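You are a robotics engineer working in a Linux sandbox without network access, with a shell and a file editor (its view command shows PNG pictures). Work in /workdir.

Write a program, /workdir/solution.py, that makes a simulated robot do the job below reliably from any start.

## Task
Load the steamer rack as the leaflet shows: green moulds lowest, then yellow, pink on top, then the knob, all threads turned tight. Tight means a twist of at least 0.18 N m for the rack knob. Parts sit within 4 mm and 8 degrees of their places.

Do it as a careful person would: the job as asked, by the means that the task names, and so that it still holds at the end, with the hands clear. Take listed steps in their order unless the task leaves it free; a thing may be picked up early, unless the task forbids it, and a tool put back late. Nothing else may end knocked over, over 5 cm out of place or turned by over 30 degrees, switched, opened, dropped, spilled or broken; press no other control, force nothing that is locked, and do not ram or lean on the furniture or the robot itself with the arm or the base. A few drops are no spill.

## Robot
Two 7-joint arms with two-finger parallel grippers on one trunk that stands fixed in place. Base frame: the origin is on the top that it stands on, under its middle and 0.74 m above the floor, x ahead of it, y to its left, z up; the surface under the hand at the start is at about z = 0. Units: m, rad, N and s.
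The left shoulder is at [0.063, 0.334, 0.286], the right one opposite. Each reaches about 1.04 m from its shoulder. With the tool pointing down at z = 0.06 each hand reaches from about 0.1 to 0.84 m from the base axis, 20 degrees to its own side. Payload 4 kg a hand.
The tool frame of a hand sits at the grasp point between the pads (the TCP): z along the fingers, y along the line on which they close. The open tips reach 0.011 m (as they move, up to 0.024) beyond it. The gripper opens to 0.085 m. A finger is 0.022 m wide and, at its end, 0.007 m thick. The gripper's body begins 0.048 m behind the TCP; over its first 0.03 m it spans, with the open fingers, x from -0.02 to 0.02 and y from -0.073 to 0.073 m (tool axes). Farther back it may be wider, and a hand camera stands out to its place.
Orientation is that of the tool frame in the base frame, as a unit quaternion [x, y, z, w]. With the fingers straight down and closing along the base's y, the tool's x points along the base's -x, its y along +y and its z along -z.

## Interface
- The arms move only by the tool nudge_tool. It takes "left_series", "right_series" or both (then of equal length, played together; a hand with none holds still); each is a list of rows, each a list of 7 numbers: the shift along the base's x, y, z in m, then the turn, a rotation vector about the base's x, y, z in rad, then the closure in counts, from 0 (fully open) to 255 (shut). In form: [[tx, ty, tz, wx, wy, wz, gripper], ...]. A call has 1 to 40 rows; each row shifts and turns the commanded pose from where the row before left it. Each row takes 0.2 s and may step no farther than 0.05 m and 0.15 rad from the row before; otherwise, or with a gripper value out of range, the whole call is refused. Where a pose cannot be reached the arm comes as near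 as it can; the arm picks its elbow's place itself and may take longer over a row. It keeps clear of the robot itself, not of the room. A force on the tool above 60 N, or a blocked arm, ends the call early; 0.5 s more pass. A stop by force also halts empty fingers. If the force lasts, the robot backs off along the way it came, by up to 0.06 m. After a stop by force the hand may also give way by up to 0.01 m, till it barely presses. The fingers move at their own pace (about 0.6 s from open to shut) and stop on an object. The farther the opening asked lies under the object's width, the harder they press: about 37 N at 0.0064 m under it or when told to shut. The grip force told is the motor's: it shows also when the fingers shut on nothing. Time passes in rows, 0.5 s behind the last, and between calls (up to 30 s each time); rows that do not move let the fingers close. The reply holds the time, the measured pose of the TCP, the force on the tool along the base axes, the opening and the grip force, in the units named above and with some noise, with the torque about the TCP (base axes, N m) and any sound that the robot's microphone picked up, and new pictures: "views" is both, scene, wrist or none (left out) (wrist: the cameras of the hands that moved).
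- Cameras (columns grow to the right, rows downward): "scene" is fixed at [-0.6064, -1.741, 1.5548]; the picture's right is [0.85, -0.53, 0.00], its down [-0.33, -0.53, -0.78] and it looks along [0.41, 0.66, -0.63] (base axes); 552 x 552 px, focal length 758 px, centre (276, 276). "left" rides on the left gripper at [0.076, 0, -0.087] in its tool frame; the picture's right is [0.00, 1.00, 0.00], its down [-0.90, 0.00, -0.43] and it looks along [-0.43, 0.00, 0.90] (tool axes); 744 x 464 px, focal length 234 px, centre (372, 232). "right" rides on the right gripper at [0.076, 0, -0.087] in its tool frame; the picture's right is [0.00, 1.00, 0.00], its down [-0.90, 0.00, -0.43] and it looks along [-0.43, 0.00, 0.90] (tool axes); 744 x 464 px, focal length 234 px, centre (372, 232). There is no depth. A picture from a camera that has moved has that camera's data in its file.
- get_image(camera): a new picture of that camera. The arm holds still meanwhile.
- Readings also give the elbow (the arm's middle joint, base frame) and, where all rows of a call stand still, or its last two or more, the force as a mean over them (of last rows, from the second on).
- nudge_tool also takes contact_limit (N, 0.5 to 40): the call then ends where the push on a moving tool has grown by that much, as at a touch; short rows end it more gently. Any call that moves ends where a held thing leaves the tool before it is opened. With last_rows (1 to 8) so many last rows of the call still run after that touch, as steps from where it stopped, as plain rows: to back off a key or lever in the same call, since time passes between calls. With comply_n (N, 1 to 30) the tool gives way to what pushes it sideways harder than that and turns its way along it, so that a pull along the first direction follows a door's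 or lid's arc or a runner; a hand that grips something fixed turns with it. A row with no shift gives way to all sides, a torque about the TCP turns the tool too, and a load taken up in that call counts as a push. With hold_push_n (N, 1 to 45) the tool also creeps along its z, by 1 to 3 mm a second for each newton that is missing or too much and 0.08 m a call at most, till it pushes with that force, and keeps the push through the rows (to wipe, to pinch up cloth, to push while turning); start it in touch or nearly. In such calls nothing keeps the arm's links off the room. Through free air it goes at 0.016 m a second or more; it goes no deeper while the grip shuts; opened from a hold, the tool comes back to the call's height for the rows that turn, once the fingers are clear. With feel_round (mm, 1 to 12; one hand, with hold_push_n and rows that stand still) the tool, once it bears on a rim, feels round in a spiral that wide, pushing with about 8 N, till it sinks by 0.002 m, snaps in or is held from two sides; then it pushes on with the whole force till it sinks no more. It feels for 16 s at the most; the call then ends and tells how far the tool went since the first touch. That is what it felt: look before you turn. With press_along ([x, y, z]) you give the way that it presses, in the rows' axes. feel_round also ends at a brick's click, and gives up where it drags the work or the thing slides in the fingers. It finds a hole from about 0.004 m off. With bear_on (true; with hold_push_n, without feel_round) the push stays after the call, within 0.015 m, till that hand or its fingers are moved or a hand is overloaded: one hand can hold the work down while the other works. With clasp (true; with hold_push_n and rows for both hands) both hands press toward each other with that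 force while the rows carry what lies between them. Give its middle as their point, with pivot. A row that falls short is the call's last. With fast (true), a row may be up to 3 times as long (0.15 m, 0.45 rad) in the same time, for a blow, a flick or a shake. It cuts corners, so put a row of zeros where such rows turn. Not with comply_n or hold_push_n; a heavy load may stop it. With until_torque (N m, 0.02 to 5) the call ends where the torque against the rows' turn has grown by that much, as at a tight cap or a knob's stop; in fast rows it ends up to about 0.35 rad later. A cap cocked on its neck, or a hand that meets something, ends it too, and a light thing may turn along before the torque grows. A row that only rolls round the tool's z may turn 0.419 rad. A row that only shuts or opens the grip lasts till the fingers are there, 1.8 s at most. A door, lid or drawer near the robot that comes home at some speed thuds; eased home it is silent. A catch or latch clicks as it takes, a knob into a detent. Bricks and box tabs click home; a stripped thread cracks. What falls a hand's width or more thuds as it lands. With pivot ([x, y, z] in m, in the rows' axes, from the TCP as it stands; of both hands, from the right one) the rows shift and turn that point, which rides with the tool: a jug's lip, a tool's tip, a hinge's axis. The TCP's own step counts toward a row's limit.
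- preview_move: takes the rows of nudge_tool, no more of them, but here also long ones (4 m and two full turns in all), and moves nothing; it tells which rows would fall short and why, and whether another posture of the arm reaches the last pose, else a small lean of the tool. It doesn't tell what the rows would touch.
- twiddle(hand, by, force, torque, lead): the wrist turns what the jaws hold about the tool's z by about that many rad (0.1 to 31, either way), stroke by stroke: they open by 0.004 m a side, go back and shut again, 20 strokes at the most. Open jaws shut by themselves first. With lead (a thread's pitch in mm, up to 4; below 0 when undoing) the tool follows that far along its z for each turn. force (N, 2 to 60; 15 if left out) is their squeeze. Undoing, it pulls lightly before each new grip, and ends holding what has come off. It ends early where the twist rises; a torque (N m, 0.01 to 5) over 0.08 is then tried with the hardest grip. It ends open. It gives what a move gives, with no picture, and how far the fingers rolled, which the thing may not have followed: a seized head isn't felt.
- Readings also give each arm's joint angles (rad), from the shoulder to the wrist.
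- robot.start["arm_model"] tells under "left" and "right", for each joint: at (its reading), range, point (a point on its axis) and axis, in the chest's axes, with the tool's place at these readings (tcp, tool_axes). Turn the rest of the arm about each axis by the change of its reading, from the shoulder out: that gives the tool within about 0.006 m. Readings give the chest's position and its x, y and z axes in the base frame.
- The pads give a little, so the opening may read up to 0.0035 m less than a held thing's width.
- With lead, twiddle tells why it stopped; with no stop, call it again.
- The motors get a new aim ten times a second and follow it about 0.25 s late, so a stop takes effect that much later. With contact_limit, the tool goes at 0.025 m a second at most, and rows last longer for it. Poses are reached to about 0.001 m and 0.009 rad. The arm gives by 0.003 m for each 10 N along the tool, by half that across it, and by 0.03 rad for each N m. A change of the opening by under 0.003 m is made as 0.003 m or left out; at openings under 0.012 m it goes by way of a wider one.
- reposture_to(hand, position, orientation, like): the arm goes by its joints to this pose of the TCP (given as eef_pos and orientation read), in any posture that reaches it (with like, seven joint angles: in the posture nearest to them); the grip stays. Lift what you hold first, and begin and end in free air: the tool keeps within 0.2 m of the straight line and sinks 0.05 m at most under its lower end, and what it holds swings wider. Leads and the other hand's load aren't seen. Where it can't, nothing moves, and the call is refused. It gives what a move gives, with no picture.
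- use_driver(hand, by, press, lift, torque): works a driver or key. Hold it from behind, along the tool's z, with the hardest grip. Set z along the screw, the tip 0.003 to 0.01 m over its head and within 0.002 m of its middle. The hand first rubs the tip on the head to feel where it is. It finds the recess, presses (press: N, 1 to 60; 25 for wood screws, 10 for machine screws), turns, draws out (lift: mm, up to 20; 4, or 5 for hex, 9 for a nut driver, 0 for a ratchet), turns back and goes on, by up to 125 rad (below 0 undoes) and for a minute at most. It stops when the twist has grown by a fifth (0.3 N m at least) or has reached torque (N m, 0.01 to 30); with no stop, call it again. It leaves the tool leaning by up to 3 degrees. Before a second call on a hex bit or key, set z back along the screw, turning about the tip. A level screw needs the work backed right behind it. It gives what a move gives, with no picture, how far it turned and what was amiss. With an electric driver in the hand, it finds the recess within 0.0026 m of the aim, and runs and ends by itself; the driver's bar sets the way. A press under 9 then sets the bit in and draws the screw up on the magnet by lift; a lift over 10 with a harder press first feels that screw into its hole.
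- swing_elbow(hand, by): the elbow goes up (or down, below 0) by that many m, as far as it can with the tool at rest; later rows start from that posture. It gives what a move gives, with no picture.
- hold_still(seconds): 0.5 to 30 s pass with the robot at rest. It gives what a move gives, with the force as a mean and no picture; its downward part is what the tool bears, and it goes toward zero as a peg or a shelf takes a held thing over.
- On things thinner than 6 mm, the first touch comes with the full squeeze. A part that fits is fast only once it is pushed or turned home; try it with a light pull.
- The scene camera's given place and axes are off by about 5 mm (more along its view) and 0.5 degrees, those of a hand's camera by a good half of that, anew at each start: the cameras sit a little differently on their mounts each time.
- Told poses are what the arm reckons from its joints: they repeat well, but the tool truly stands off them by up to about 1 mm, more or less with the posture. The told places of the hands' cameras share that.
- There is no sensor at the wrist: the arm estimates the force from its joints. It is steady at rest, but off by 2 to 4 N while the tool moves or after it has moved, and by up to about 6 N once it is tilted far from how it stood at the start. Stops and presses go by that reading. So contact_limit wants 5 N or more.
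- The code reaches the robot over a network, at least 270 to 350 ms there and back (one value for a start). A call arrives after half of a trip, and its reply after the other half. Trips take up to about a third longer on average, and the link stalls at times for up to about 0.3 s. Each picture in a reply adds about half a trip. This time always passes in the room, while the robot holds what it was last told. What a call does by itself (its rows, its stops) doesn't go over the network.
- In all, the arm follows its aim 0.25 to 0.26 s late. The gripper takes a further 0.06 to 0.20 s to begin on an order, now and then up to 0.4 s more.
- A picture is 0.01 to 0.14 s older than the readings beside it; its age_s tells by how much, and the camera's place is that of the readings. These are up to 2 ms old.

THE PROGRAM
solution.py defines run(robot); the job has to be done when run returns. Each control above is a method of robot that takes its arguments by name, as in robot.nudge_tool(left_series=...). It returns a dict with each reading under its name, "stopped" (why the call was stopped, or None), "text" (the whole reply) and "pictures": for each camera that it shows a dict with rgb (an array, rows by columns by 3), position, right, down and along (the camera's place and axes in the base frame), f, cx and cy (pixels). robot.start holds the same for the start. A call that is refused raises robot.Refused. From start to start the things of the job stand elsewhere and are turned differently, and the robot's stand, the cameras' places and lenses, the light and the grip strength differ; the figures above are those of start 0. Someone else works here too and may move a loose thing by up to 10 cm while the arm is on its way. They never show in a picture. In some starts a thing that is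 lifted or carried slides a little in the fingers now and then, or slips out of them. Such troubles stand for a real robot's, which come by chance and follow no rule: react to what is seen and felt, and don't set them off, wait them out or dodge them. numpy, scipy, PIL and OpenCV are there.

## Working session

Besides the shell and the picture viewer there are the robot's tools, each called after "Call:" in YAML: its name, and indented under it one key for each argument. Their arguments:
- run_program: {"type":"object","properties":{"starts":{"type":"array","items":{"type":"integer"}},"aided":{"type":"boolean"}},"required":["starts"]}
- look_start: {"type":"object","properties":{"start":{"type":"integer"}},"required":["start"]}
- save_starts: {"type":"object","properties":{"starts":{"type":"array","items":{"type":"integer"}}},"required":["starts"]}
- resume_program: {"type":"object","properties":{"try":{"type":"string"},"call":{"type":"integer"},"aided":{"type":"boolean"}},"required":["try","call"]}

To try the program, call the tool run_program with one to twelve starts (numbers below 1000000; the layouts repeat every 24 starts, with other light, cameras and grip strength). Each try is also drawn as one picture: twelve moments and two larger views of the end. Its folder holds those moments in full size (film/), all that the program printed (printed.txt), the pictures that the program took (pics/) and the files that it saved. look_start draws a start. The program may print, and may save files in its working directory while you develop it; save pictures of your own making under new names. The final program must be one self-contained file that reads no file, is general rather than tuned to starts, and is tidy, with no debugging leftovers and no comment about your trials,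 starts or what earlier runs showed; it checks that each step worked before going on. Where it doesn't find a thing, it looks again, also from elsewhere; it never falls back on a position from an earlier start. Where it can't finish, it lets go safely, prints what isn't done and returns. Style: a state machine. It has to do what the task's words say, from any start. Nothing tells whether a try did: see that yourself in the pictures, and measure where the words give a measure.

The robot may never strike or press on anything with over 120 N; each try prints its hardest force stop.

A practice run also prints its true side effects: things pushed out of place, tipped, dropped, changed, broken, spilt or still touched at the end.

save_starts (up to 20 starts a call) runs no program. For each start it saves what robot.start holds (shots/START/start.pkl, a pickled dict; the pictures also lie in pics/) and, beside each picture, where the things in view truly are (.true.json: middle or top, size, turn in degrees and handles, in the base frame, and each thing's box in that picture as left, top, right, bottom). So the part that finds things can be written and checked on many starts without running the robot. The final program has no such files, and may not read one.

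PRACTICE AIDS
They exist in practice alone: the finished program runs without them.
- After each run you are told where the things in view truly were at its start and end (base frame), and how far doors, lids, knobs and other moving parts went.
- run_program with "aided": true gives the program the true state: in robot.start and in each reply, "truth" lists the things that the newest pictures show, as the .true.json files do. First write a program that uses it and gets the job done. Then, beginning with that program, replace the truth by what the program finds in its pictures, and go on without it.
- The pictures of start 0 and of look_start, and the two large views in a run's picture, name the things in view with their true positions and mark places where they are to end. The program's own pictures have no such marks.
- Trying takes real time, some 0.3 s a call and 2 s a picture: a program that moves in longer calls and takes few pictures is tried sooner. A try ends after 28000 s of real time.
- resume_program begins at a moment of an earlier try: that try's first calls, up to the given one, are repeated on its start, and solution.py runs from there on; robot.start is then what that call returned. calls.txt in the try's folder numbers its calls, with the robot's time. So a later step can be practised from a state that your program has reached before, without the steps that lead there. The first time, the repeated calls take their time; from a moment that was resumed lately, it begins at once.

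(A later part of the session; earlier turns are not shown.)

```bash
cd /workdir && cat src/f_plan.py; cat dev/t_drops.py; cat dev/e20.py; cat dev/dbg.py
```

```text
# ---------------------------------------------------------------------------- planning a transfer

WIDTH = {"mould": 0.052, "plate": 0.0235, "spacer": 0.022, "knob": 0.037}        # where it is gripped
GRIP_DEPTH = {"mould": 0.011, "plate": 0.0145, "spacer": 0.011, "knob": 0.015}    # finger tips below its top
PLAY = 0.016                                         # the fingers open by this much more than the width
ANY_TILT = np.radians([10, 20, 30, 40, 50])
THREADING_TILT = np.radians([38])                    # the camera then looks down the bore, at the rod
RACK_TILTS = {"mould": ANY_TILT, "plate": THREADING_TILT, "spacer": THREADING_TILT, "knob": np.zeros(1)}
TIPPING_TILTS = np.radians([-30, -20, -10, 0]), np.radians([60])       # to turn a part over: at the pick, at the place
HAND_MARGIN = 0.003
STROKE = 2.2                                         # how far the hand rolls at a time to turn the knob
LIFT = 0.07                                          # a carried part then clears all loose ones
OVER_ROD = ROD_TOP + 0.025


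def posts_of(parts):
    """Upright cylinders (x, y, radius, bottom, top) that cover these parts."""
    posts = []
    for part in parts:
        if part.kind == "foot":
            posts.append((*part.xy, ROD_RADIUS, 0, ROD_TOP))
        elif part.kind == "plate":
            posts += [(*part.xy, HUB_RADIUS, 0, part.top), (*part.xy, RADIUS["plate"], -1, part.base - 0.005)]
        else:
            posts.append((*part.xy, RADIUS[part.kind] + 0.008 * part.lying, 0, part.top))
    return posts


def holes(plate):
    return plate.xy + HOLE_OFFSET * heading(plate.yaw + np.arange(3) * TAU / 3)


def seated_mould(plate, xy, colour):
    return Part("mould", xy, plate.base + MOULD_SEAT - HEIGHT["mould"], colour=colour)


def grip_pose(part, azimuth, tilt):
    """The pose in which the pads bear on this part where it is widest."""
    azimuth, tilt = np.broadcast_arrays(azimuth, tilt)
    reach, depth, sine, cosine = finger_reach(WIDTH[part.kind]), GRIP_DEPTH[part.kind], np.sin(tilt), np.cos(tilt)
    widest = np.interp(part.tip, (0, math.pi / 2, math.pi), (HEIGHT[part.kind], RADIUS[part.kind], depth))
    back = reach * sine - np.minimum(2 / 3 * depth * sine / cosine, PAD_HALF_WIDTH * cosine)
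    z = part.base + max(widest - depth, TRAY_FLOOR) + reach * cosine + PAD_HALF_WIDTH * np.abs(sine)
    return np.concatenate([part.xy + back[..., None] * heading(azimuth), np.stack([z, azimuth, tilt], -1)], -1)


def grips(part, azimuths, tilts):
    return grip_pose(part, *np.meshgrid(azimuths, tilts)).reshape(-1, 5)


def sighting_pose(xy, pose):
    """This pose, moved sideways till the camera is straight above a place."""
    return np.r_[xy - (tool_axes(pose) @ CAMERA)[:2], pose[2:]]


def look_pose(part, grip):
    """Where the hand stops to look at a part before it takes it in this grip."""
    if part.racked:
        return way_out(part, grip)
    return raised(grip, 0.08) if part.tip else sighting_pose(part.xy, raised(grip, 0.05))


def way_out(goal, place):
    """The pose above a place in which the finger tips are clear again."""
    return raised(place, max((OVER_ROD if goal.racked else 0) - goal.top + GRIP_DEPTH[goal.kind], 0.06))


def covering_balls(part):
    if part.kind == "plate":
        balls = np.column_stack([0.066 * heading(np.arange(16) * TAU / 16), np.tile((0.01, 0.014), (16, 1))])
    else:
        balls = np.array([(0, 0, (part.top - part.base) / 2, math.hypot(RADIUS[part.kind], HEIGHT[part.kind] / 2))])
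    return balls + (*part.xy, part.base, 0)


def load_balls(part, grip):
    """Balls in the tool frame that cover the part when it is held in this grip."""
    balls = covering_balls(part)
    balls[:, :3] = (balls[:, :3] - grip[:3]) @ tool_axes(grip)
    return balls


@dataclass
class Transfer:
    """How one arm takes a part to its goal.  The poses are those of the hand."""
    arm: Arm
    part: Part
    goal: Part
    pick: np.ndarray
    carry: np.ndarray                                # from above the pick to above the place
    place: np.ndarray

    @property
    def threaded(self):
        """Whether the part goes over the rod."""
        return self.goal.racked and self.goal.kind != "mould"

    @property
    def screwed(self):
        return self.goal.racked and self.goal.kind == "knob"

    def taking(self):
        """The leg from the look at the part till it is lifted."""
        look = look_pose(self.part, self.pick)
        return resample([look, raised(self.pick, look[2] - self.pick[2]), self.pick, self.carry[0]], 0.035, 0.15)

    def placing(self):
        """The leg from above the place till the hand is clear again."""
        hover, place = self.carry[-1], self.place
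        corners = [hover, place]
        if self.screwed:
            corners = [hover, sighting_pose(self.goal.xy, hover), hover, place, turned(place, -STROKE), place]
        return resample(corners + [way_out(self.goal, place)], 0.035, 0.2)

    def legs(self):
        return [self.taking(), *legs_of(self.carry), self.placing()]


def carry_paths(arm, part, goal, pick, place, posts):
    """Paths with room for hand and part from above the pick to above the place, the lowest first."""
    lift = max(LIFT, part.top + 0.027)
    low = OVER_ROD if goal.racked and goal.kind != "mould" else max(lift, goal.top + 0.027)
    load = [load_balls(part, pick)]
    for top, ramp in ((low, 4 / 9), (max(low, OVER_ROD), 1 / 3), (max(low, OVER_ROD), 0)):
        for course in COURSES:
            path = arm.path(raised(pick, lift - part.base), raised(place, top - goal.base),
                            top + pick[2] - part.base, ramp, course)
            if (arm.hand_gap(resample(path, 0.012, 0.1), WIDTH[part.kind], posts, load).min() >= 2 * HAND_MARGIN
                    and arm.standing_ease(resample(path, 0.04, 0.2), posts).min() >= 0):
                yield path


def grip_ease(arm, part, poses, posts):
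    """How freely hand and arm can come down to each of these grips of a part."""
    descent = poses + np.linspace(0, 0.09, 7)[:, None, None] * (0, 0, 1, 0, 0)
    gap = np.minimum(arm.hand_gap(descent, WIDTH[part.kind] + PLAY, posts).min(0),
                     arm.hand_gap(poses, WIDTH[part.kind], posts))
    ease = (gap - HAND_MARGIN) / 0.008 + 2 * arm.boldness
    roomy = ease >= 0
    if roomy.any():
        ease[roomy] = np.minimum(ease[roomy], arm.standing_ease(poses[roomy], posts))
    return ease


def mishaps(arm, poses):
    """How often a grip much like each of these has not worked."""
    return sum((length(poses[:, :3] - grip[:3]) < 0.02) & (np.abs(wrap(poses[:, 3] - grip[3])) < 0.5)
               for grip in arm.shunned)


def grip_pairs(arm, part, goal, posts):
    """Pairs of a pick and a place that each have room, with a first guess at their cost."""
    tipping = part.tip != goal.tip
    period = TAU / 3 if part.kind == "plate" else TAU if part.lying and not tipping else 0      # 0: it may be spun at will
    tilts = TIPPING_TILTS if tipping else [RACK_TILTS[part.kind] if goal.racked else ANY_TILT] * 2
    ends = [math.pi] if tipping and part.kind != "spacer" else [0, math.pi]     # the wrist is to go towards its top
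    azimuths = part.yaw + np.array(ends) if part.lying else AZIMUTHS
    picks = grips(part, azimuths, tilts[0])
    places = grips(goal, azimuths + goal.yaw - part.yaw if period else AZIMUTHS, tilts[1])
    pick_ease, place_ease = grip_ease(arm, part, picks, posts), grip_ease(arm, goal, places, posts)
    looks = np.array([look_pose(part, pick) for pick in picks])
    pick_ease = np.minimum(pick_ease, arm.standing_ease(looks, posts))
    pick_ease[arm.hand_gap(looks, WIDTH[part.kind] + PLAY, posts) < ARM_MARGIN] = -1
    pick_cost, place_cost = strain(pick_ease) + mishaps(arm, picks), strain(place_ease) + mishaps(arm, places)
    swing = arm.bearing_change(part.xy, goal.xy)
    pairs = []
    for i in np.flatnonzero(pick_ease >= 0):
        wound = wrap(arm.q[6] + arm.winding(picks[i, 3] - arm.pose[3] - arm.bearing_change(arm.pose, part.xy)))
        for j in np.flatnonzero((place_ease >= 0) & (tipping | (places[:, 4] == picks[i, 4]))):
            twist = wrap(places[j, 3] - picks[i, 3] - swing)
            if period and abs(wrap(part.yaw + swing + twist - goal.yaw, period)) > 0.01:
                continue
            askew = abs(abs(part.tip - goal.tip) - places[j, 4] + picks[i, 4])
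            for extra in (twist, twist - math.copysign(TAU, twist)):
                roll = wound + arm.winding(extra)
                rolls = [wound, roll] + [roll + arm.winding(-STROKE)] * (goal.kind == "knob" and goal.racked)
                cost = 0.05 * abs(extra) + 0.3 * picks[i, 4] + askew + pick_cost[i] + place_cost[j]
                guess = cost + 0.05 * abs(wound - arm.q[6]) + 0.4 * max(np.abs(rolls).max() - 2.3, 0)
                place = np.r_[places[j, :3], picks[i, 3] + swing + extra, places[j, 4]]
                pairs.append((guess, cost, (i, (goal, j)), goal, picks[i], place))
    return pairs


def transfer_aims(arm, part, goals, posts, patience):
    """Aims from which this arm can take the part to one of the goals, the likeliest first.

    Grips that have been tried become less likely; `patience` is the number of tries."""
    pairs, tried = [pair for goal in goals for pair in grip_pairs(arm, part, goal, posts)], Counter()
    for _ in range(min(patience, len(pairs))):
        index = min(range(len(pairs)), key=lambda k: pairs[k][0] + 0.06 * sum(tried[end] for end in pairs[k][2]))
        _, cost, ends, goal, pick, place = pairs.pop(index)
        tried.update(ends)
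        for carry in islice(carry_paths(arm, part, goal, pick, place, posts), 2):
            transfer = Transfer(arm, part, goal, pick, carry, place)
            aim = arm.aim_at(look_pose(part, pick), transfer.legs(), cost, posts, transfer)
            if aim:
                yield aim
                break


def handiest_yaw(arm, foot, posts):
    """The turn of the plates in which this arm gets at all holes best; as drawn, if that will do."""
    def merit(yaw):
        plate = Part("plate", foot.xy, COLLAR_TOP, yaw)
        moulds = [seated_mould(plate, xy, "") for xy in holes(plate)]
        return min(AMPLE, *(grip_ease(arm, mould, grips(mould, AZIMUTHS, ANY_TILT), posts).max()
                            for mould in moulds)) - 0.3 * abs(yaw)
    return max(np.radians([0, 20, -20, 40, -40, 60]), key=merit)


import glob,re,sys,ast,numpy as np
for d in sorted(glob.glob(f'/workdir/runs/{sys.argv[1]}_*')):
    print('#####',d[-12:]); state=''
    for l in open(d+'/log.txt'):
        if l.startswith('DROP'):
            m=re.match(r'DROP (.*) far (\S+) rack (\d+) foot \[(.*?)\] goal \[(.*?)\] (.*)',l); foot=np.array(m[4].split(),float)
            T=[(round(float(np.hypot(*(np.array(c[:2])-foot))),3),c,y,t) for n,c,y,t in ast.literal_eval(m[6])]
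            print('DROP',m[1],m[2],'rack',m[3],[t for t in T if t[0]<.2])
        elif l.startswith('=='): state=l.split()[1]
        elif 'FALLEN' in l and ('None' not in l or state=='search_plate') or 'LOOSE' in l or l.startswith('!!') and 'purpose' not in l: print('    ',state,l.strip()[:150])
        elif 'shot s' in l and state=='search_plate': print('     plate shot',l.split()[2])
        elif l.startswith('  plan') and float(l.split()[-1])>8: print('    ',l.strip()[:140])

# ---- experiment: the fingers are opened over the plate, to practise finding what lands there
_rng = np.random.default_rng()
_DROPS = [0]
def _state(job, tag):
    T = job.robot.get_image(camera=job.transfer.arm.side)["truth"]; _N[1] += 1
    L(tag, [(t["name"], t["centre"], t.get("yaw"), t.get("tilt")) for t in T if t["name"] == job.transfer.part.name.replace(" ", " cake ") or t["name"].endswith(job.transfer.part.kind) and job.transfer.part.kind != "mould"])
_carry = Job.carry
def carry(job):
    move = job.transfer; arm = move.arm
    if move.part.kind != "plate" and move.goal.racked and not move.part.racked and _rng.random() < DROP_P[move.part.kind] and job.setbacks[len(job.rack)] < 3:
        off = move.part.xy - move.pick[:2]
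        far = _rng.uniform(0.012, 0.06); rows0 = arm.rows; hit = []
        def rows(poses):
            out = rows0(poses)
            near = np.flatnonzero((length(poses[:, :2] - move.carry[-1, :2]) < far))
            if len(near):
                k = max(near[0] - 1, 0); arm.closure = int(round(255 * (1 - (WIDTH[move.part.kind] + 0.008) / FULLY_OPEN)))
                out = out[:k + 2]
                for r in out[k:]: r[6] = arm.closure
                hit.append(k)
            return out
        call0 = arm.call
        def call(control, **a):
            s = call0(control, **a)
            if hit:
                arm.aim = arm.position, arm.axes; del arm.rows, arm.call; _DROPS[0] += 1
                _state(job, f"DROP {move.part.name} far {far:.3f} rack {len(job.rack)} foot {job.foot.xy} goal {move.goal.xy}")
                raise Trouble("dropped on purpose")
            return s
        arm.rows, arm.call = rows, call
        try: return _carry(job)
        finally:
            if "rows" in vars(arm): del arm.rows, arm.call
    return _carry(job)
Job.carry = carry
_choose = Job.choose
def choose(job):
    return job.finish if len(job.rack) >= STOP_AT and not job.tier_in_doubt else _choose(job)
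Job.choose = choose
_search = Job.search
def search(job):
    if sum(job.views_taken.values()) > 7 + 4 * (_DROPS[0] + 1): return job.give_up
    return _search(job)
Job.search = search
DROP_P, STOP_AT = dict(mould=0.6, spacer=0.4, knob=0), 9


# ---- development harness
import pickle as _pk, time as _tm, traceback as _tb
_LOG = open("log.txt", "w")
def L(*a):
    print(*a, file=_LOG, flush=True)
np.set_printoptions(precision=4, suppress=True, linewidth=200)
_N = [0, 0]; _SEEN = []; _JOB = [None]
def _shot(self):
    r = self.robot.get_image(camera=self.side); p = r["pictures"][self.side]; _N[0] += 1; _N[1] += 1
    job = _JOB[0]
    d = dict(side=self.side, picture=p, truth=r.get("truth"), mount=self.mount, readings={k: v for k, v in self.readings.items() if k not in ("pictures", "truth", "arm_model")}, state=getattr(job, "_state", ""))
    for k in ("loose", "rack"): d[k] = [(q.kind, q.xy, q.base, q.yaw, q.colour) for q in getattr(job, k)]
    d["foot"] = job.foot and job.foot.xy
    T = job.transfer
    if T: d["move"] = dict(part=(T.part.kind, T.part.xy, T.part.base, T.part.yaw, T.part.colour), goal=(T.goal.kind, T.goal.xy, T.goal.base, T.goal.yaw, T.goal.colour), pick=T.pick)
    _pk.dump(d, open(f"s{_N[0]:03d}.pkl", "wb")); L(f"  #{_N[1]} shot s{_N[0]:03d}", self.side)
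    if r.get("truth"):
        for t in r["truth"]:
            if t["name"].split()[-1] in RADIUS and t["centre"][2] < 0.03 or t["name"].endswith("foot"):
                if not any(n == t["name"] and length(np.array(c[:2]) - t["centre"][:2]) < 0.004 for n, c in _SEEN):
                    if job.foot is not None: L("    TRUTH NEW PLACE", t["name"], t["centre"], t.get("yaw"), t.get("tilt"))
                    _SEEN.append((t["name"], t["centre"]))
    if r.get("truth") and job.foot is not None:
        L("    truth near rack:", [(t["name"].split()[0][:3] + t["name"].split()[-1][:2], t["centre"], t.get("yaw"), t.get("tilt")) for t in r["truth"] if length(np.array(t.get("centre", [9, 9])[:2]) - job.foot.xy) < 0.08][-4:])
    return Shot(self, p)
Arm.shot = _shot
_call = Arm.call
def _c(self, control, **a):
    _call(self, control, **a); r = self.readings; _N[1] += 1
    rows = a.get(self.side + "_series")
    L(f"  #{_N[1]} t{r['t']} {self.side[0]} {len(rows) if rows else 'other'} {({k: v for k, v in a.items() if 'series' not in k and k not in ('position', 'orientation', 'like', 'hand')})} pos {self.position} F {r[self.side + '_contact_force']} M {r[self.side + '_moment']} open {self.opening} grip {r[self.side + '_finger_force']} q {self.q.round(2)} stop {r['stopped']}",
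      [l for l in r["text"].split("\n") if not l.startswith(("left_", "right_", "t:", "chest", "truth", "left joints allow", "right joints allow"))][:4] or "")
    _QS.append((_N[1], self.side, self.q))
    return r["stopped"]
_QS = []
Arm.call = _c
_fit = fit
def fit(shots, parts, *a, **k):
    before = [np.r_[p.xy, p.base] for p in parts]; m = _fit(shots, parts, *a, **k)
    if len(parts) == 1: L(f"  fit {parts[0].name} n{len(shots)} -> {parts[0].xy} base {parts[0].base:.4f} yaw {math.degrees(parts[0].yaw):.1f} d {((np.r_[parts[0].xy, parts[0].base] - before[0]) * 1000).round(1)} match {m.round(2)}")
    else: L(f"  fit {len(parts)} parts match {m.round(2)} mount {(shots[0].arm.mount * 1000).round(1)}")
    return m
def _wrap(name):
    f = getattr(Job, name)
    def g(self):
        _JOB[0] = self; self._state = name; t = _tm.process_time(); L(f"== {name} (rack {len(self.rack)})")
        try: n = f(self)
        except Exception as e:
            L("!! ", name, repr(e))
            if not isinstance(e, Trouble): L(_tb.format_exc())
            raise
        if name in ("choose", "take_out") and n == self.approach: T = self.way.aim.purpose; L(f"  plan {T.arm.side} {T.part.name} {T.part.xy} -> {T.goal.xy} az {np.degrees(T.pick[3]):.0f}->{np.degrees(T.place[3]):.0f} tilt {np.degrees(T.pick[4]):.0f} cost {self.way.cost:.2f} legs {len(self.way.legs)} cpu {_tm.process_time() - t:.1f}")
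        if name == "survey": L("  parts", [(p.name, p.xy.round(4).tolist()) for p in [self.foot] + self.loose if p])
        return n
    g.__name__ = name
    setattr(Job, name, g)
for _n, _f in list(vars(Job).items()):
    if callable(_f) and _n in ("survey", "choose", "approach", "grasp", "carry", "align", "seat", "release", "check", "tighten", "screw", "recover", "finish", "give_up", "put_back", "unscrew", "search", "set_down", "inspect", "take_out", "search_plate"): _wrap(_n)

_sr = sight_rod
def sight_rod(shot, xy, *a):
    r = _sr(shot, xy, *a); L("  rod", r, ((r - xy) * 1000).round(1)); return r
_nt = Job.notice
def _notice(self, shot):
    c = _nt(self, shot)
    if c: L("  NOTICED", [(p.name, p.xy.round(3).tolist()) for p in [self.foot] + self.loose])
    return c
Job.notice = _notice

_sd = sight_disc
def sight_disc(shot, disc, *a):
    r = _sd(shot, disc, *a); L("  disc", disc.kind, None if r is None else (((r.xy - disc.xy) * 1000).round(1), round(math.degrees(r.yaw - disc.yaw), 1))); return r
_print = print
def print(*a, **k):
    _print(*a, **k)
    if "file" not in k: _print("PRINT", *a, file=_LOG, flush=True)
_sf = Job.sight_loose
def _sight_loose(self, shot, part):
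    r = _sf(self, shot, part)
    if part.name in self.fallen: L("  LOOSE", part.name, part.xy, round(math.degrees(part.tip)), round(math.degrees(part.yaw)), "->", r and (r.xy, round(math.degrees(r.tip)), round(math.degrees(r.yaw))))
    return r
Job.sight_loose = _sight_loose
_ff = find_fallen
def find_fallen(shot, name, *a):
    r = _ff(shot, name, *a); L("  FALLEN", name, r and (r.xy, r.base, round(math.degrees(r.tip)), round(math.degrees(r.yaw)))); return r

_lm = lean_matches
def lean_matches(shot, mould):
    r = _lm(shot, mould); L(f"  LEAN {mould.xy} level {r[0]:.2f} best {r[1:].max():.2f} at {math.degrees(LEANS[r.argmax(), 0]):.0f}"); return r
```

```bash
cd /workdir && export OMP_NUM_THREADS=1 && python dev/t_drops.py 045 | cut -c1-200 | head -230; cat dev/off.py dev/t_loose.py
```

```text
##### 045_start227
DROP green mould 0.036 rack 1 [(0.167, [0.431, -0.235, 0.017], 14.0, 180)]
     plate shot s012
     search_plate FALLEN green mould None
     search FALLEN green mould (array([ 0.4234, -0.2284]), 0.002, 0, 0)
     approach LOOSE green mould [ 0.309  -0.3895] 0 0 -> (array([ 0.3086, -0.3898]), 0, 0)
     approach LOOSE green mould [ 0.3863 -0.4675] 0 0 -> (array([ 0.3863, -0.4681]), 0, 0)
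     approach LOOSE green mould [ 0.4234 -0.2284] 0 0 -> (array([ 0.43 , -0.235]), 180, 0)
     approach !!  approach Trouble('the green mould lies otherwise than it seemed')
     approach LOOSE green mould [ 0.43  -0.235] 180 0 -> None
     approach !!  approach Trouble('the green mould is not where it was')
     search FALLEN green mould (array([ 0.4314, -0.235 ]), 0.002, 180, 0)
     approach LOOSE green mould [ 0.4314 -0.235 ] 180 0 -> (array([ 0.4308, -0.235 ]), 180, 0)
     search FALLEN green mould (array([0.2976, 0.0556]), 0.002, 0, 0)
     approach LOOSE green mould [0.2972 0.0548] 0 0 -> (array([0.296 , 0.0544]), 0, 0)
DROP spacer 0.032 rack 4 [(0.051, [0.312, -0.113, 0.048], -170.0, 90)]
     plate shot s032
     search_plate FALLEN spacer None
     search FALLEN spacer (array([ 0.2813, -0.1521]), 0.002, 0, 0)
     search FALLEN spacer (array([ 0.3761, -0.5857]), 0.002, 90, -135)
     approach LOOSE spacer [0.3928 0.3327] 0 0 -> (array([0.3924, 0.3329]), 0, 0)
DROP spacer 0.026 rack 4 [(0.036, [0.3, -0.123, 0.047], -39.0, 90), (0.067, [0.325, -0.101, 0.048], 29.0, 90)]
     plate shot s043
     search_plate FALLEN spacer (array([ 0.3239, -0.1003]), 0.037000000000000005, 90, -60)
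     approach LOOSE spacer [ 0.3239 -0.1003] 90 -60 -> (array([ 0.3247, -0.0995]), 90, -60)
     grasp !!  grasp Trouble('the fingers met something on their way down to the spacer')
     plate shot s045
     search_plate FALLEN spacer (array([ 0.3251, -0.1008]), 0.037000000000000005, 90, -60)
     approach LOOSE spacer [ 0.3251 -0.1008] 90 -60 -> (array([ 0.3251, -0.1018]), 90, -60)
     grasp !!  grasp Trouble('the fingers met something on their way down to the spacer')
     plate shot s047
     search_plate FALLEN spacer (array([ 0.3247, -0.1019]), 0.037000000000000005, 90, -60)
     approach LOOSE spacer [ 0.3247 -0.1019] 90 -60 -> (array([ 0.3257, -0.1019]), 90, -60)
     grasp !!  grasp Trouble('the fingers met something on their way down to the spacer')
     plate shot s049
     search_plate FALLEN spacer (array([ 0.326 , -0.1023]), 0.037000000000000005, 90, -60)
     approach LOOSE spacer [ 0.326  -0.1023] 90 -60 -> (array([ 0.326 , -0.1023]), 90, -60)
     grasp !!  grasp Trouble('the fingers met something on their way down to the spacer')
     plate shot s051
     search_plate FALLEN spacer (array([ 0.3257, -0.102 ]), 0.037000000000000005, 90, -60)
     approach LOOSE spacer [ 0.3257 -0.102 ] 90 -60 -> (array([ 0.3266, -0.102 ]), 90, -60)
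     grasp !!  grasp Trouble('the fingers met something on their way down to the spacer')
     plate shot s053
     search_plate FALLEN spacer (array([ 0.3268, -0.1036]), 0.037000000000000005, 90, -60)
##### 045_start228
DROP yellow mould 0.021 rack 7 [(0.048, [0.334, 0.023, 0.08], -176.0, 4), (0.059, [0.3, 0.064, 0.097], -72.0, 4)]
     plate shot s032
     search_plate FALLEN yellow mould None
     search FALLEN yellow mould (array([0.2922, 0.1902]), 0.002, 62, -180)
     approach LOOSE yellow mould [ 0.4489 -0.2373] 0 0 -> (array([ 0.4491, -0.2376]), 0, 0)
     approach LOOSE yellow mould [0.2922 0.1902] 62 -180 -> (array([0.2937, 0.1895]), 62, -180)
     search FALLEN yellow mould (array([0.1742, 0.1907]), 0.002, 90, -180)
     approach LOOSE yellow mould [0.1742 0.1907] 90 -180 -> (array([0.172 , 0.1907]), 90, -180)
     approach LOOSE yellow mould [0.1282 0.1512] 0 0 -> (array([0.1285, 0.1511]), 0, 0)
DROP yellow mould 0.053 rack 8 [(0.048, [0.337, 0.006, 0.081], -149.0, 2), (0.144, [0.349, 0.136, 0.044], 5.0, 111), (0.045, [0.267, 0.044, 0.083], -40.0, 2)]
     plate shot s042
     search_plate FALLEN yellow mould None
     search FALLEN yellow mould (array([0.4636, 0.2072]), 0.002, 90, -15)
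     choose !!  choose Trouble('no way was found to bring a yellow mould to the rack')
     search FALLEN yellow mould (array([0.464, 0.204]), 0.002, 62, -45)
     choose !!  choose Trouble('no way was found to bring a yellow mould to the rack')
     search FALLEN yellow mould (array([0.4642, 0.2047]), 0.002, 62, -45)
     choose !!  choose Trouble('no way was found to bring a yellow mould to the rack')
     search FALLEN yellow mould (array([0.4648, 0.2039]), 0.002, 62, -45)
     choose !!  choose Trouble('no way was found to bring a yellow mould to the rack')
     search FALLEN yellow mould (array([0.4642, 0.204 ]), 0.002, 62, -45)
     choose !!  choose Trouble('no way was found to bring a yellow mould to the rack')
     search FALLEN yellow mould (array([0.4637, 0.2045]), 0.002, 62, -45)
     choose !!  choose Trouble('no way was found to bring a yellow mould to the rack')
     search FALLEN yellow mould (array([0.4642, 0.2039]), 0.002, 62, -45)
     choose !!  choose Trouble('no way was found to bring a yellow mould to the rack')
     search FALLEN yellow mould (array([0.4637, 0.2042]), 0.002, 62, -45)
     choose !!  choose Trouble('no way was found to bring a yellow mould to the rack')
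##### 045_start229
DROP green mould 0.015 rack 1 [(0.116, [0.514, -0.061, 0.017], -103.0, 180)]
     plate shot s011
     search_plate FALLEN green mould None
     approach LOOSE green mould [ 0.358  -0.2411] 0 0 -> (array([ 0.3585, -0.2411]), 0, 0)
DROP green mould 0.059 rack 1 [(0.108, [0.453, -0.097, 0.023], -80.0, 31), (0.116, [0.514, -0.061, 0.017], -103.0, 180)]
     plate shot s014
     search_plate FALLEN green mould None
     approach LOOSE green mould [ 0.436  -0.3193] 0 0 -> (array([ 0.4368, -0.3193]), 0, 0)
DROP green mould 0.021 rack 1 [(0.11, [0.453, -0.098, 0.023], -80.0, 31), (0.116, [0.514, -0.061, 0.017], -103.0, 180), (0.065, [0.476, -0.025, 0.05], -49.0, 4)]
     plate shot s017
     search_plate FALLEN green mould None
     approach LOOSE green mould [ 0.4538 -0.095 ] 0 0 -> (array([ 0.4537, -0.0955]), 0, 0)
     choose !!  choose Trouble('no way was found to bring a green mould to the rack')
     search FALLEN green mould (array([ 0.4771, -0.0277]), 0.002, 0, 0)
     search FALLEN green mould (array([ 0.354 , -0.1948]), 0.002, 0, 0)
     choose !!  choose Trouble('no way was found to bring a green mould to the rack')
     search FALLEN green mould (array([ 0.4767, -0.0281]), 0.002, 0, 0)
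     search FALLEN green mould (array([ 0.353 , -0.1949]), 0.002, 0, 0)
##### 045_start232
DROP green mould 0.014 rack 1 [(0.06, [0.356, -0.238, 0.05], -60.0, 4)]
     plate shot s012
     search_plate FALLEN green mould (array([ 0.3572, -0.2394]), 0.037000000000000005, 0, 0)
     approach LOOSE green mould [ 0.3572 -0.2394] 0 0 -> (array([ 0.3564, -0.2385]), 0, 0)
     approach LOOSE green mould [ 0.3677 -0.4345] 0 0 -> (array([ 0.3679, -0.4342]), 0, 0)
DROP green mould 0.042 rack 2 [(0.167, [0.468, -0.238, 0.017], -49.0, 0), (0.044, [0.348, -0.21, 0.036], -59.0, 0)]
     plate shot s017
     search_plate FALLEN green mould None
     approach LOOSE green mould [ 0.4692 -0.2393] 0 0 -> (array([ 0.4696, -0.2389]), 0, 0)
DROP green mould 0.036 rack 2 [(0.132, [0.392, -0.106, 0.026], -43.0, 158), (0.046, [0.344, -0.228, 0.036], -74.0, 1)]
     plate shot s020
     search_plate FALLEN green mould None
     approach LOOSE green mould [ 0.3926 -0.108 ] 0 0 -> (array([ 0.3934, -0.1051]), 180, 0)
     approach !!  approach Trouble('the green mould lies otherwise than it seemed')
     approach LOOSE green mould [ 0.4471 -0.5112] 0 0 -> (array([ 0.4472, -0.5112]), 0, 0)
     approach LOOSE green mould [ 0.3934 -0.1051] 180 0 -> None
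     approach !!  approach Trouble('the green mould is not where it was')
     plate shot s027
     search_plate FALLEN green mould None
     search FALLEN green mould (array([ 0.397 , -0.0996]), 0.002, 180, 0)
     approach LOOSE green mould [ 0.397  -0.0996] 180 0 -> None
     approach !!  approach Trouble('the green mould is not where it was')
     plate shot s030
     search_plate FALLEN green mould None
     approach LOOSE green mould [ 0.3924 -0.1077] 0 0 -> (array([ 0.3924, -0.1049]), 180, 0)
     approach !!  approach Trouble('the green mould lies otherwise than it seemed')
     approach LOOSE green mould [ 0.3924 -0.1049] 180 0 -> None
     approach !!  approach Trouble('the green mould is not where it was')
     plate shot s035
     search_plate FALLEN green mould None
     search FALLEN green mould (array([ 0.3883, -0.1112]), 0.002, 0, 0)
     approach LOOSE green mould [ 0.3926 -0.1076] 0 0 -> (array([ 0.3928, -0.1039]), 0, 0)
     grasp !!  grasp Trouble('the green mould is not in the fingers')
     plate shot s038
     search_plate FALLEN green mould None
     approach LOOSE green mould [ 0.3927 -0.1091] 0 0 -> (array([ 0.3934, -0.1063]), 180, 0)
     approach !!  approach Trouble('the green mould lies otherwise than it seemed')
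     approach LOOSE green mould [ 0.3934 -0.1063] 180 0 -> None
     approach !!  approach Trouble('the green mould is not where it was')
     plate shot s042
     search_plate FALLEN green mould None
     search FALLEN green mould (array([ 0.3889, -0.1128]), 0.002, 0, 0)
     approach LOOSE green mould [ 0.3923 -0.1092] 0 0 -> (array([ 0.3937, -0.1059]), 0, 0)
     grasp !!  grasp Trouble('the green mould is not in the fingers')
     plate shot s045
     search_plate FALLEN green mould None
     search FALLEN green mould (array([ 0.3886, -0.1148]), 0.002, 0, 0)
     approach LOOSE green mould [ 0.3886 -0.1148] 0 0 -> (array([ 0.3919, -0.1074]), 0, 0)
     grasp !!  grasp Trouble('the green mould is not in the fingers')
##### 045_start234
DROP green mould 0.055 rack 3 [(0.044, [0.291, -0.013, 0.037], -93.0, 7), (0.046, [0.347, 0.042, 0.037], -70.0, 4), (0.075, [0.356, -0.024, 0.049], -36.0, 10)]
     plate shot s018
     search_plate FALLEN green mould None
     search FALLEN green mould (array([ 0.38  , -0.0489]), 0.002, 62, -45)
     approach LOOSE green mould [ 0.38   -0.0489] 62 -45 -> (array([ 0.3823, -0.0512]), 62, -45)
     approach LOOSE green mould [0.2961 0.194 ] 0 0 -> (array([0.2964, 0.1941]), 0, 0)
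DROP yellow mould 0.027 rack 6 [(0.183, [0.14, 0.111, 0.023], 70.0, 62), (0.196, [0.367, -0.157, 0.021], -89.0, 0)]
     plate shot s033
     search_plate FALLEN yellow mould None
     search FALLEN yellow mould (array([0.1327, 0.1136]), 0.002, 62, 150)
     approach LOOSE yellow mould [ 0.3672 -0.158 ] 0 0 -> (array([ 0.3672, -0.1581]), 0, 0)
DROP yellow mould 0.050 rack 6 [(0.184, [0.14, 0.111, 0.022], 70.0, 61), (0.067, [0.357, 0.069, 0.096], -46.0, 4)]
     plate shot s036
     search_plate FALLEN yellow mould (array([0.356 , 0.0683]), 0.083, 0, 0)
     approach LOOSE yellow mould [0.356  0.0683] 0 0 -> (array([0.3568, 0.0648]), 0, 0)
     approach LOOSE yellow mould [ 0.4464 -0.2348] 0 0 -> (array([ 0.4465, -0.2347]), 0, 0)
DROP yellow mould 0.043 rack 7 [(0.184, [0.14, 0.111, 0.022], 70.0, 61), (0.047, [0.277, 0.066, 0.08], -61.0, 3), (0.116, [0.408, -0.024, 0.017], 158.0, 180)]
     plate shot s042
     search_plate FALLEN yellow mould None
     search FALLEN yellow mould (array([ 0.4072, -0.0245]), 0.002, 180, 0)
     approach LOOSE yellow mould [0.1327 0.1136] 62 150 -> (array([0.1311, 0.1143]), 62, 150)
     approach LOOSE yellow mould [0.4428 0.2695] 0 0 -> (array([0.4422, 0.2691]), 0, 0)
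DROP yellow mould 0.022 rack 7 [(0.039, [0.286, -0.007, 0.095], 79.0, 63), (0.048, [0.277, 0.066, 0.082], -41.0, 1), (0.115, [0.408, -0.024, 0.017], 158.0, 180)]
     plate shot s047
     search_plate FALLEN yellow mould (array([ 0.2825, -0.0152]), 0.083, 62, -105)
     approach LOOSE yellow mould [ 0.2825 -0.0152] 62 -105 -> (array([ 0.28  , -0.0255]), 62, -105)
     approach !!  approach Trouble('the yellow mould lies otherwise than it seemed')
     approach LOOSE yellow mould [ 0.28   -0.0255] 62 -105 -> (array([ 0.28  , -0.0241]), 62, -105)
     approach LOOSE yellow mould [ 0.1741 -0.2532] 0 0 -> (array([ 0.1737, -0.2528]), 0, 0)
     approach LOOSE yellow mould [ 0.4072 -0.0245] 180 0 -> (array([ 0.4088, -0.024 ]), 180, 0)
     search FALLEN yellow mould (array([0.3097, 0.1986]), 0.002, 90, 15)
     approach LOOSE yellow mould [0.3097 0.1986] 90 15 -> (array([0.3001, 0.1961]), 90, 15)
     approach LOOSE yellow mould [0.2899 0.192 ] 0 0 -> (array([0.2901, 0.192 ]), 0, 0)
DROP yellow mould 0.029 rack 8 [(0.047, [0.334, 0.065, 0.082], -25.0, 0), (0.046, [0.258, 0.034, 0.083], 35.0, 2), (0.121, [0.278, -0.09, 0.022], 81.0, 61)]
     plate shot s060
     search_plate FALLEN yellow mould None
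     approach LOOSE yellow mould [ 0.2826 -0.0863] 0 0 -> (array([ 0.2862, -0.0871]), 62, 30)
     approach !!  approach Trouble('the yellow mould lies otherwise than it seemed')
     plan left yellow mould [ 0.2862 -0.0871] -> [0.1311 0.1143] az 210->0 tilt 30 cost 1.05 legs 5 cpu 8.6
     approach LOOSE yellow mould [ 0.2862 -0.0871] 62 30 -> (array([ 0.2862, -0.0879]), 62, 30)
     search FALLEN yellow mould (array([0.1302, 0.1141]), 0.002, 62, -180)
     approach LOOSE yellow mould [0.1302 0.1141] 62 -180 -> (array([0.1294, 0.1156]), 62, -180)
     approach LOOSE yellow mould [0.1316 0.1944] 0 0 -> (array([0.1316, 0.1947]), 0, 0)
DROP yellow mould 0.044 rack 8 [(0.046, [0.325, 0.07, 0.082], -21.0, 0), (0.047, [0.257, 0.029, 0.082], 30.0, 0), (0.101, [0.225, 0.091, 0.031], 21.0, 126)]
     plate shot s069
     search_plate FALLEN yellow mould None
     choose !!  choose Trouble('no way was found to bring a yellow mould to the rack')
     search FALLEN yellow mould (array([ 0.2868, -0.265 ]), 0.002, 0, 0)
     choose !!  choose Trouble('no way was found to bring a yellow mould to the rack')
     choose !!  choose Trouble('no way was found to bring a yellow mould to the rack')
     search FALLEN yellow mould (array([ 0.2862, -0.2639]), 0.002, 0, 0)
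     search FALLEN yellow mould (array([0.2287, 0.0998]), 0.002, 0, 0)
     choose !!  choose Trouble('no way was found to bring a yellow mould to the rack')
##### 045_start237
DROP green mould 0.030 rack 1 [(0.051, [0.333, -0.194, 0.051], -59.0, 4)]
     plate shot s011
     search_plate FALLEN green mould (array([ 0.3314, -0.1934]), 0.037000000000000005, 0, 0)
     approach LOOSE green mould [ 0.3314 -0.1934] 0 0 -> (array([ 0.3308, -0.1917]), 0, 0)
     approach LOOSE green mould [ 0.3077 -0.3885] 0 0 -> (array([ 0.3073, -0.3891]), 0, 0)
     approach LOOSE green mould [ 0.3855 -0.4664] 0 0 -> (array([ 0.3857, -0.4659]), 0, 0)
DROP green mould 0.034 rack 3 [(0.045, [0.276, -0.116, 0.036], 16.0, 0), (0.047, [0.344, -0.157, 0.036], -20.0, 0), (0.096, [0.328, -0.247, 0.033], -21.0, 66)]
     plate shot s019
     search_plate FALLEN green mould None
     search FALLEN green mould (array([ 0.331 , -0.2549]), 0.002, 62, -75)
     approach LOOSE green mould [ 0.331  -0.2549] 62 -75 -> (array([ 0.331 , -0.2473]), 62, -75)
     approach LOOSE green mould [0.2608 0.0529] 0 0 -> (array([0.2598, 0.0541]), 0, 0)
DROP green mould 0.035 rack 3 [(0.044, [0.265, -0.125, 0.037], 23.0, 2), (0.047, [0.343, -0.144, 0.035], -22.0, 1), (0.137, [0.206, -0.053, 0.025], 175.0, 59)]
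     plate shot s025
     search_plate FALLEN green mould None
     search FALLEN green mould (array([ 0.16  , -0.0548]), 0.002, 62, -135)
     approach LOOSE green mould [ 0.16   -0.0548] 62 -135 -> (array([ 0.1593, -0.0555]), 62, -135)
     carry !!  carry Trouble('the right elbow did not swing: it fell short')
     approach LOOSE green mould [ 0.1593 -0.0555] 62 -135 -> (array([ 0.1615, -0.0578]), 62, -135)
     approach LOOSE green mould [ 0.11   -0.0505] 0 0 -> (array([ 0.1105, -0.0505]), 0, 0)
DROP spacer 0.014 rack 4 [(0.023, [0.297, -0.132, 0.055], -67.0, 48)]
     plate shot s039
     search_plate FALLEN spacer None
     search FALLEN spacer (array([ 0.3754, -0.5845]), 0.002, 90, -135)
     approach LOOSE spacer [0.4725 0.3718] 0 0 -> (array([0.4723, 0.3716]), 0, 0)
DROP yellow mould 0.059 rack 6 [(0.095, [0.369, -0.218, 0.025], -80.0, 76), (0.158, [0.308, -0.312, 0.021], -90.0, 0)]
     plate shot s056
     search_plate FALLEN yellow mould None
##### 045_start239
DROP green mould 0.054 rack 1 [(0.046, [0.408, -0.069, 0.044], 109.0, 46)]
     plate shot s011
     search_plate FALLEN green mould (array([ 0.4056, -0.0683]), 0.037000000000000005, 180, 0)
     approach LOOSE green mould [ 0.4056 -0.0683] 180 0 -> (array([ 0.3941, -0.0712]), 0, 0)
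"""offline helpers: load the sources, make arms from saved readings"""
import glob, pickle, sys, os, json, time
for f in sorted(glob.glob('/workdir/src/*.py')): exec(compile(open(f).read(), f, 'exec'))
np.set_printoptions(precision=3, suppress=True, linewidth=220)
class FakeRobot:
    class Refused(Exception): pass
    def __init__(s, n): s.start = pickle.load(open(f'/workdir/shots/{n%24}/start.pkl', 'rb'))
def make_arms(n):
    robot = FakeRobot(n); room = Room(); readings = dict(robot.start)
    arms = {s: Arm(robot, s, readings, room) for s in ("left", "right")}
    arms["left"].other, arms["right"].other = arms["right"], arms["left"]
    return arms, readings, room
KINDS = {'foot':'foot','plate':'plate','mould':'mould','spacer':'spacer','knob':'knob'}
def truth_parts(truth):
    out = []
    for t in truth:
        k = t['name'].split()[-1]
        if k in KINDS:
            c = t['centre']; col = t['name'].split()[0] if k == 'mould' else ''
            out.append(Part(k, np.array(c[:2]), round(c[2] - HEIGHT[k] / 2, 4), math.radians(t['yaw'] + 90), col))
    return out
def merge(parts):
    out = []
    for p in parts:
        if not any(p.kind == o.kind and length(p.xy - o.xy) < 0.01 for o in out): out.append(p)
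    return out
def load_survey(d):
    n = int(d.rstrip('/').split('start')[-1]); arms, readings, room = make_arms(n)
    shots = []; truth = []
    for v in pickle.load(open(d + '/survey.pkl', 'rb')):
        readings.update(v['readings']); s = Shot(arms[v['side']], v['picture']); s.i = v['i']; s.raw = v['picture']['rgb']; shots.append(s); truth += truth_parts(v['truth'] or [])
    return arms, shots, merge(truth)
def load_shot(d, n):
    k = int(d.rstrip('/').split('start')[-1]); arms, readings, room = make_arms(k)
    v = pickle.load(open(f'{d}/s{n:03d}.pkl', 'rb')); readings.update(v['readings']); arm = arms[v['side']]; arm.mount = v['mount']
    v['rack'] = [Part(*a) for a in v['rack']]; v['loose'] = [Part(*a) for a in v['loose']]
    return Shot(arm, v['picture']), v
exec(open('/workdir/dev/off.py').read())
import re
cases=[]
for d in sorted(glob.glob('/workdir/runs/045_*')):
    n=None
    for l in open(d+'/log.txt'):
        if 'shot s' in l: n=int(l.split()[2][1:])
        m=re.match(r'\s+LOOSE (.*?) \[(.*?)\] (\d+) (-?\d+) -> (.*)',l)
        if m and (m[3]=='180' or '180, 0' in m[5]): cases.append((d,n,m[1],np.array(m[2].split(),float),int(m[3]),m[5]))
tiles=[]
for d,n,name,xy,tip,res in cases:
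    shot,v=load_shot(d,n); part=Part('mould',xy,0.002,colour=name.split()[0],tip=math.radians(tip))
    s0,g=attitude_matches(shot,part)
    for p in v['rack']: shot.hide(covering_balls(p))
    s,g=attitude_matches(shot,part)
    t=[(t['centre'],t['tilt']) for t in v['truth'] if t['name'].endswith('mould') and length(np.array(t['centre'][:2])-xy)<.03]
    print(d[-3:],n,tip,res[-12:],'up %.2f down %.2f side %.2f | unhidden down %.2f'%(s[0],s[1],s[2:].max(),s0[1]),g[1].xy,t,'eye',shot.eye)
    c=shot.project(np.r_[xy,.02]); im=cv2.getRectSubPix(np.uint8(np.clip(shot.rgb*(.6+.4*shot.clear[...,None]),0,255)),(130,130),tuple(map(float,c)))
    im=cv2.resize(im[...,::-1],None,fx=2,fy=2); cv2.putText(im,f'{d[-3:]} {n} {s[1]:.2f}',(3,14),0,.5,(0,255,255),1); tiles.append(im)
tiles+=[tiles[0]*0]*(-len(tiles)%6)
cv2.imwrite('/workdir/pics/z.png',np.vstack([np.hstack(tiles[i:i+6]) for i in range(0,len(tiles),6)]))
```

```bash
cd /workdir && cat src/d_vision.py
```

```text
# ------------------------------------------------------------------------------------ pictures

class Shot:
    """A hand camera's picture, and which of its pixels the robot itself does not hide."""

    def __init__(self, arm, picture):
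        self.arm = arm
        self.origin = np.array(picture["position"])
        self.frame = Rotation.from_matrix(np.column_stack([picture[k] for k in ("right", "down", "along")])).as_matrix()
        self.focal, self.centre = picture["f"], np.array([picture["cx"], picture["cy"]]) - 0.5
        self.rgb = cv2.GaussianBlur(np.asarray(picture["rgb"], np.float32), (0, 0), 0.7)
        self.clear = np.ones(self.rgb.shape[:2], np.uint8)
        self.hide(carried(finger_balls(arm.opening), arm.position, arm.axes))
        self.hide([(x, y, z, radius) for x, y, radius, bottom, top in (arm.column, arm.other.column, *Room.MAST)
                   for z in np.arange(bottom, min(top, self.origin[2]), radius / 2)])
        self.rgb *= 170 / np.percentile(self.rgb[self.clear > 0].max(-1), 70)

    def camera(self, mount=None):
        mount = self.arm.mount if mount is None else mount
        return self.origin + self.frame @ mount[:3], self.frame @ Rotation.from_rotvec(mount[3:]).as_matrix()

    @property
    def eye(self):
        return self.camera()[0]

    def project(self, points, mount=None):
        eye, frame = self.camera(mount)
        rays = (points - eye) @ frame
        return self.centre + self.focal * rays[..., :2] / np.maximum(rays[..., 2:], 1e-3)

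    def hide(self, balls):
        around = heading(np.arange(12) * TAU / 12)
        for ball in np.asarray(balls):
            ray = ball[:3] - self.eye
            if ray @ self.frame[:, 2] > 1.5 * ball[3]:
                across = np.linalg.svd(ray[None])[2][1:]
                rim = self.project(ball[:3] + 1.1 * ball[3] * around @ across)
                cv2.fillConvexPoly(self.clear, np.int32(np.clip(np.round(rim), -5000, 5000)), 0)

    def outline(self, xy, z, radius):
        """The pixels round a level circle."""
        rim = np.column_stack([xy + radius * heading(np.arange(36) * TAU / 36), np.full(36, z)])
        return np.int32(np.clip(np.round(self.project(rim)), -5000, 5000))

    def hide_part(self, part):
        """Leaves out what a part covers; one can still look through a plate's holes."""
        cover, radius = np.zeros_like(self.clear), RADIUS[part.kind]
        if part.kind == "plate":
            cv2.fillConvexPoly(cover, self.outline(part.xy, part.base + SHEET, radius), 1)
            for hole in holes(part):
                cv2.fillConvexPoly(cover, self.outline(hole, part.base + SHEET, HOLE_RADIUS), 0)
        else:
            ends = np.vstack([self.outline(part.xy, z, radius) for z in (part.base, part.top)])
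            cv2.fillConvexPoly(cover, cv2.convexHull(ends), 1)
        self.clear[cv2.dilate(cover, np.ones((3, 3), np.uint8)) > 0] = 0

    def read(self, pixels):
        """Colours at a 2-D array of pixel places, and whether they are in sight."""
        pixels = np.float32(np.clip(pixels, -5000, 5000))
        return (cv2.remap(self.rgb, pixels, None, cv2.INTER_LINEAR, borderMode=cv2.BORDER_REPLICATE),
                cv2.remap(self.clear, pixels, None, cv2.INTER_NEAREST) > 0)

    def colours(self, xy, z, radii):
        """The colours on level circles, by radius and by 36 bearings; NaN where hidden."""
        points = xy + np.multiply.outer(radii, heading(np.arange(36) * TAU / 36))
        rgb, seen = self.read(self.project(np.dstack([points, np.full(points.shape[:2], z)])))
        return np.where(seen[..., None], rgb, np.nan)


# -------------------------------------------------------------------------------- finding parts

ROUND_EDGES = {"plate": (0.007, (0.075,)), "foot": (0.0075, (0.069,)), "mould": (0.037, (0.025,)),
               "knob": (0.04, (0.0175,)), "spacer": (0.027, (0.011, 0.0056))}    # height and radii
WIDEST_VIEW = 1.15                                   # tangent of the angle from straight down


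def slopes(image):
    return np.stack([cv2.Sobel(image, cv2.CV_32F, *order) / 8 for order in ((1, 0), (0, 1))], -1)


def square(half):
    return np.dstack(np.meshgrid(*[np.arange(-half, half + 1)] * 2))


class EdgeMap:
    """A picture's edges as they lie on a level plane, in a square round a place."""

    def __init__(self, shot, middle, z, reach):
        self.pixel = (shot.eye[2] - z) / shot.focal
        self.grid = middle + self.pixel * square(round(reach / self.pixel))
        self.rgb, seen = shot.read(shot.project(np.dstack([self.grid, np.full(self.grid.shape[:2], z)])))
        self.seen = np.float32(cv2.erode(np.uint8(seen), np.ones((3, 3), np.uint8)))
        dx, dy = np.moveaxis(slopes(self.rgb), -1, 0)
        xx, yy, xy = (np.einsum("ijk,ijk->ij", a, b) for a, b in ((dx, dx), (dy, dy), (dx, dy)))
        self.straight, self.slanting = np.array([xx - yy, 2 * xy]) * self.seen / (xx + yy + 40)

    def match(self, weight, across):
        """For each place, how much shows there of an outline, given by its weight and the way across it."""
        weight = weight / weight.sum()
        score = (cv2.filter2D(self.straight, -1, weight * np.cos(2 * bearing(across)))
                 + cv2.filter2D(self.slanting, -1, weight * np.sin(2 * bearing(across))))
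        return score / np.maximum(cv2.filter2D(self.seen, -1, weight, borderType=cv2.BORDER_CONSTANT), 0.75)


def roundness(shot, z, radii):
    """A map of how much of these level circles shows as an edge, for each place of their middle."""
    edges = EdgeMap(shot, shot.eye[:2], z, WIDEST_VIEW * (shot.eye[2] - z))
    offsets = square(int(max(radii) / edges.pixel) + 5)
    rings = [np.exp(-0.5 * ((length(offsets) - radius / edges.pixel) / 0.9) ** 2) for radius in radii]
    return edges.grid, edges.match(sum(ring / ring.sum() for ring in rings), offsets)


def colour_name(rgb, share=0.7):
    """The name of the colour that this share of the samples has, if there is one."""
    rgb = rgb[np.isfinite(rgb).all(-1)]
    if len(rgb) < 30:
        return ""
    hue, saturation, _ = cv2.cvtColor(np.float32(rgb[None]), cv2.COLOR_RGB2HSV)[0].T
    even = (saturation > 0.1) & (np.abs(saturation - np.median(saturation)) < 0.08)
    for name, middle, spread in (("green", 110, 40), ("yellow", 47, 22), ("pink", 330, 54)):
        if np.mean(even & (np.abs(wrap(hue - middle, 360)) < spread)) > share:
            return name
    return ""


def hole_pattern(shot, xy, z):
    """How plainly three dark holes show round this place, and the bearing of one of them."""
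    grey = shot.colours(xy, z, (0.036, 0.046, 0.056)).mean(-1)
    if np.isfinite(grey).mean() < 0.5:
        return 0.0, 0.0
    wave = np.nanmean((np.nanmean(grey) - grey) * np.exp(3j * np.arange(36) * TAU / 36))
    return abs(wave) / np.nanmean(grey), np.angle(wave) / 3


def identify(shot, kind, xy):
    """The part, if what lies inside a round edge at this place looks like one of its kind."""
    z = ROUND_EDGES[kind][0]
    if kind == "mould":
        colour = colour_name(shot.colours(xy, z, (0.005, 0.011, 0.017)))
        return Part(kind, xy, TRAY_FLOOR, colour=colour) if colour else None
    if kind == "knob":
        fits = colour_name(shot.colours(xy, z, (0.004, 0.009, 0.014))) == "pink"
        return Part(kind, xy, TRAY_FLOOR / 2) if fits else None
    if kind == "spacer":
        bore, top = shot.colours(xy, z, (0.002, 0.0083)).mean(-1)
        return Part(kind, xy, TRAY_FLOOR / 2) if np.mean(top > 1.1 * bore.mean()) > 0.8 else None
    strength, yaw = hole_pattern(shot, xy, z)
    if kind == "plate":
        return Part(kind, xy, TRAY_FLOOR, yaw) if strength > 0.2 else None
    return Part(kind, xy) if strength < 0.15 else None


def detect(shot, least):
    """The parts on the table that a picture seems to show, each with its score, best first."""
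    found = []
    for kind, (z, radii) in ROUND_EDGES.items():         # a part covers those of the kinds after it
        grid, score = roundness(shot, z, radii)
        peaks = (score > least) & (score >= cv2.dilate(score, np.ones((15, 15), np.uint8)))
        for value, xy in sorted(zip(score[peaks], grid[peaks]), key=lambda peak: -peak[0]):
            covered = any(length(xy - part.xy) < RADIUS[part.kind] + RADIUS[kind] / 2
                          and known > min(value - 0.15, 0.55) for known, part in found)
            part = None if covered else identify(shot, kind, xy)
            if part:
                found.append((value, part))
    return sorted(found, key=lambda entry: -entry[0])
```

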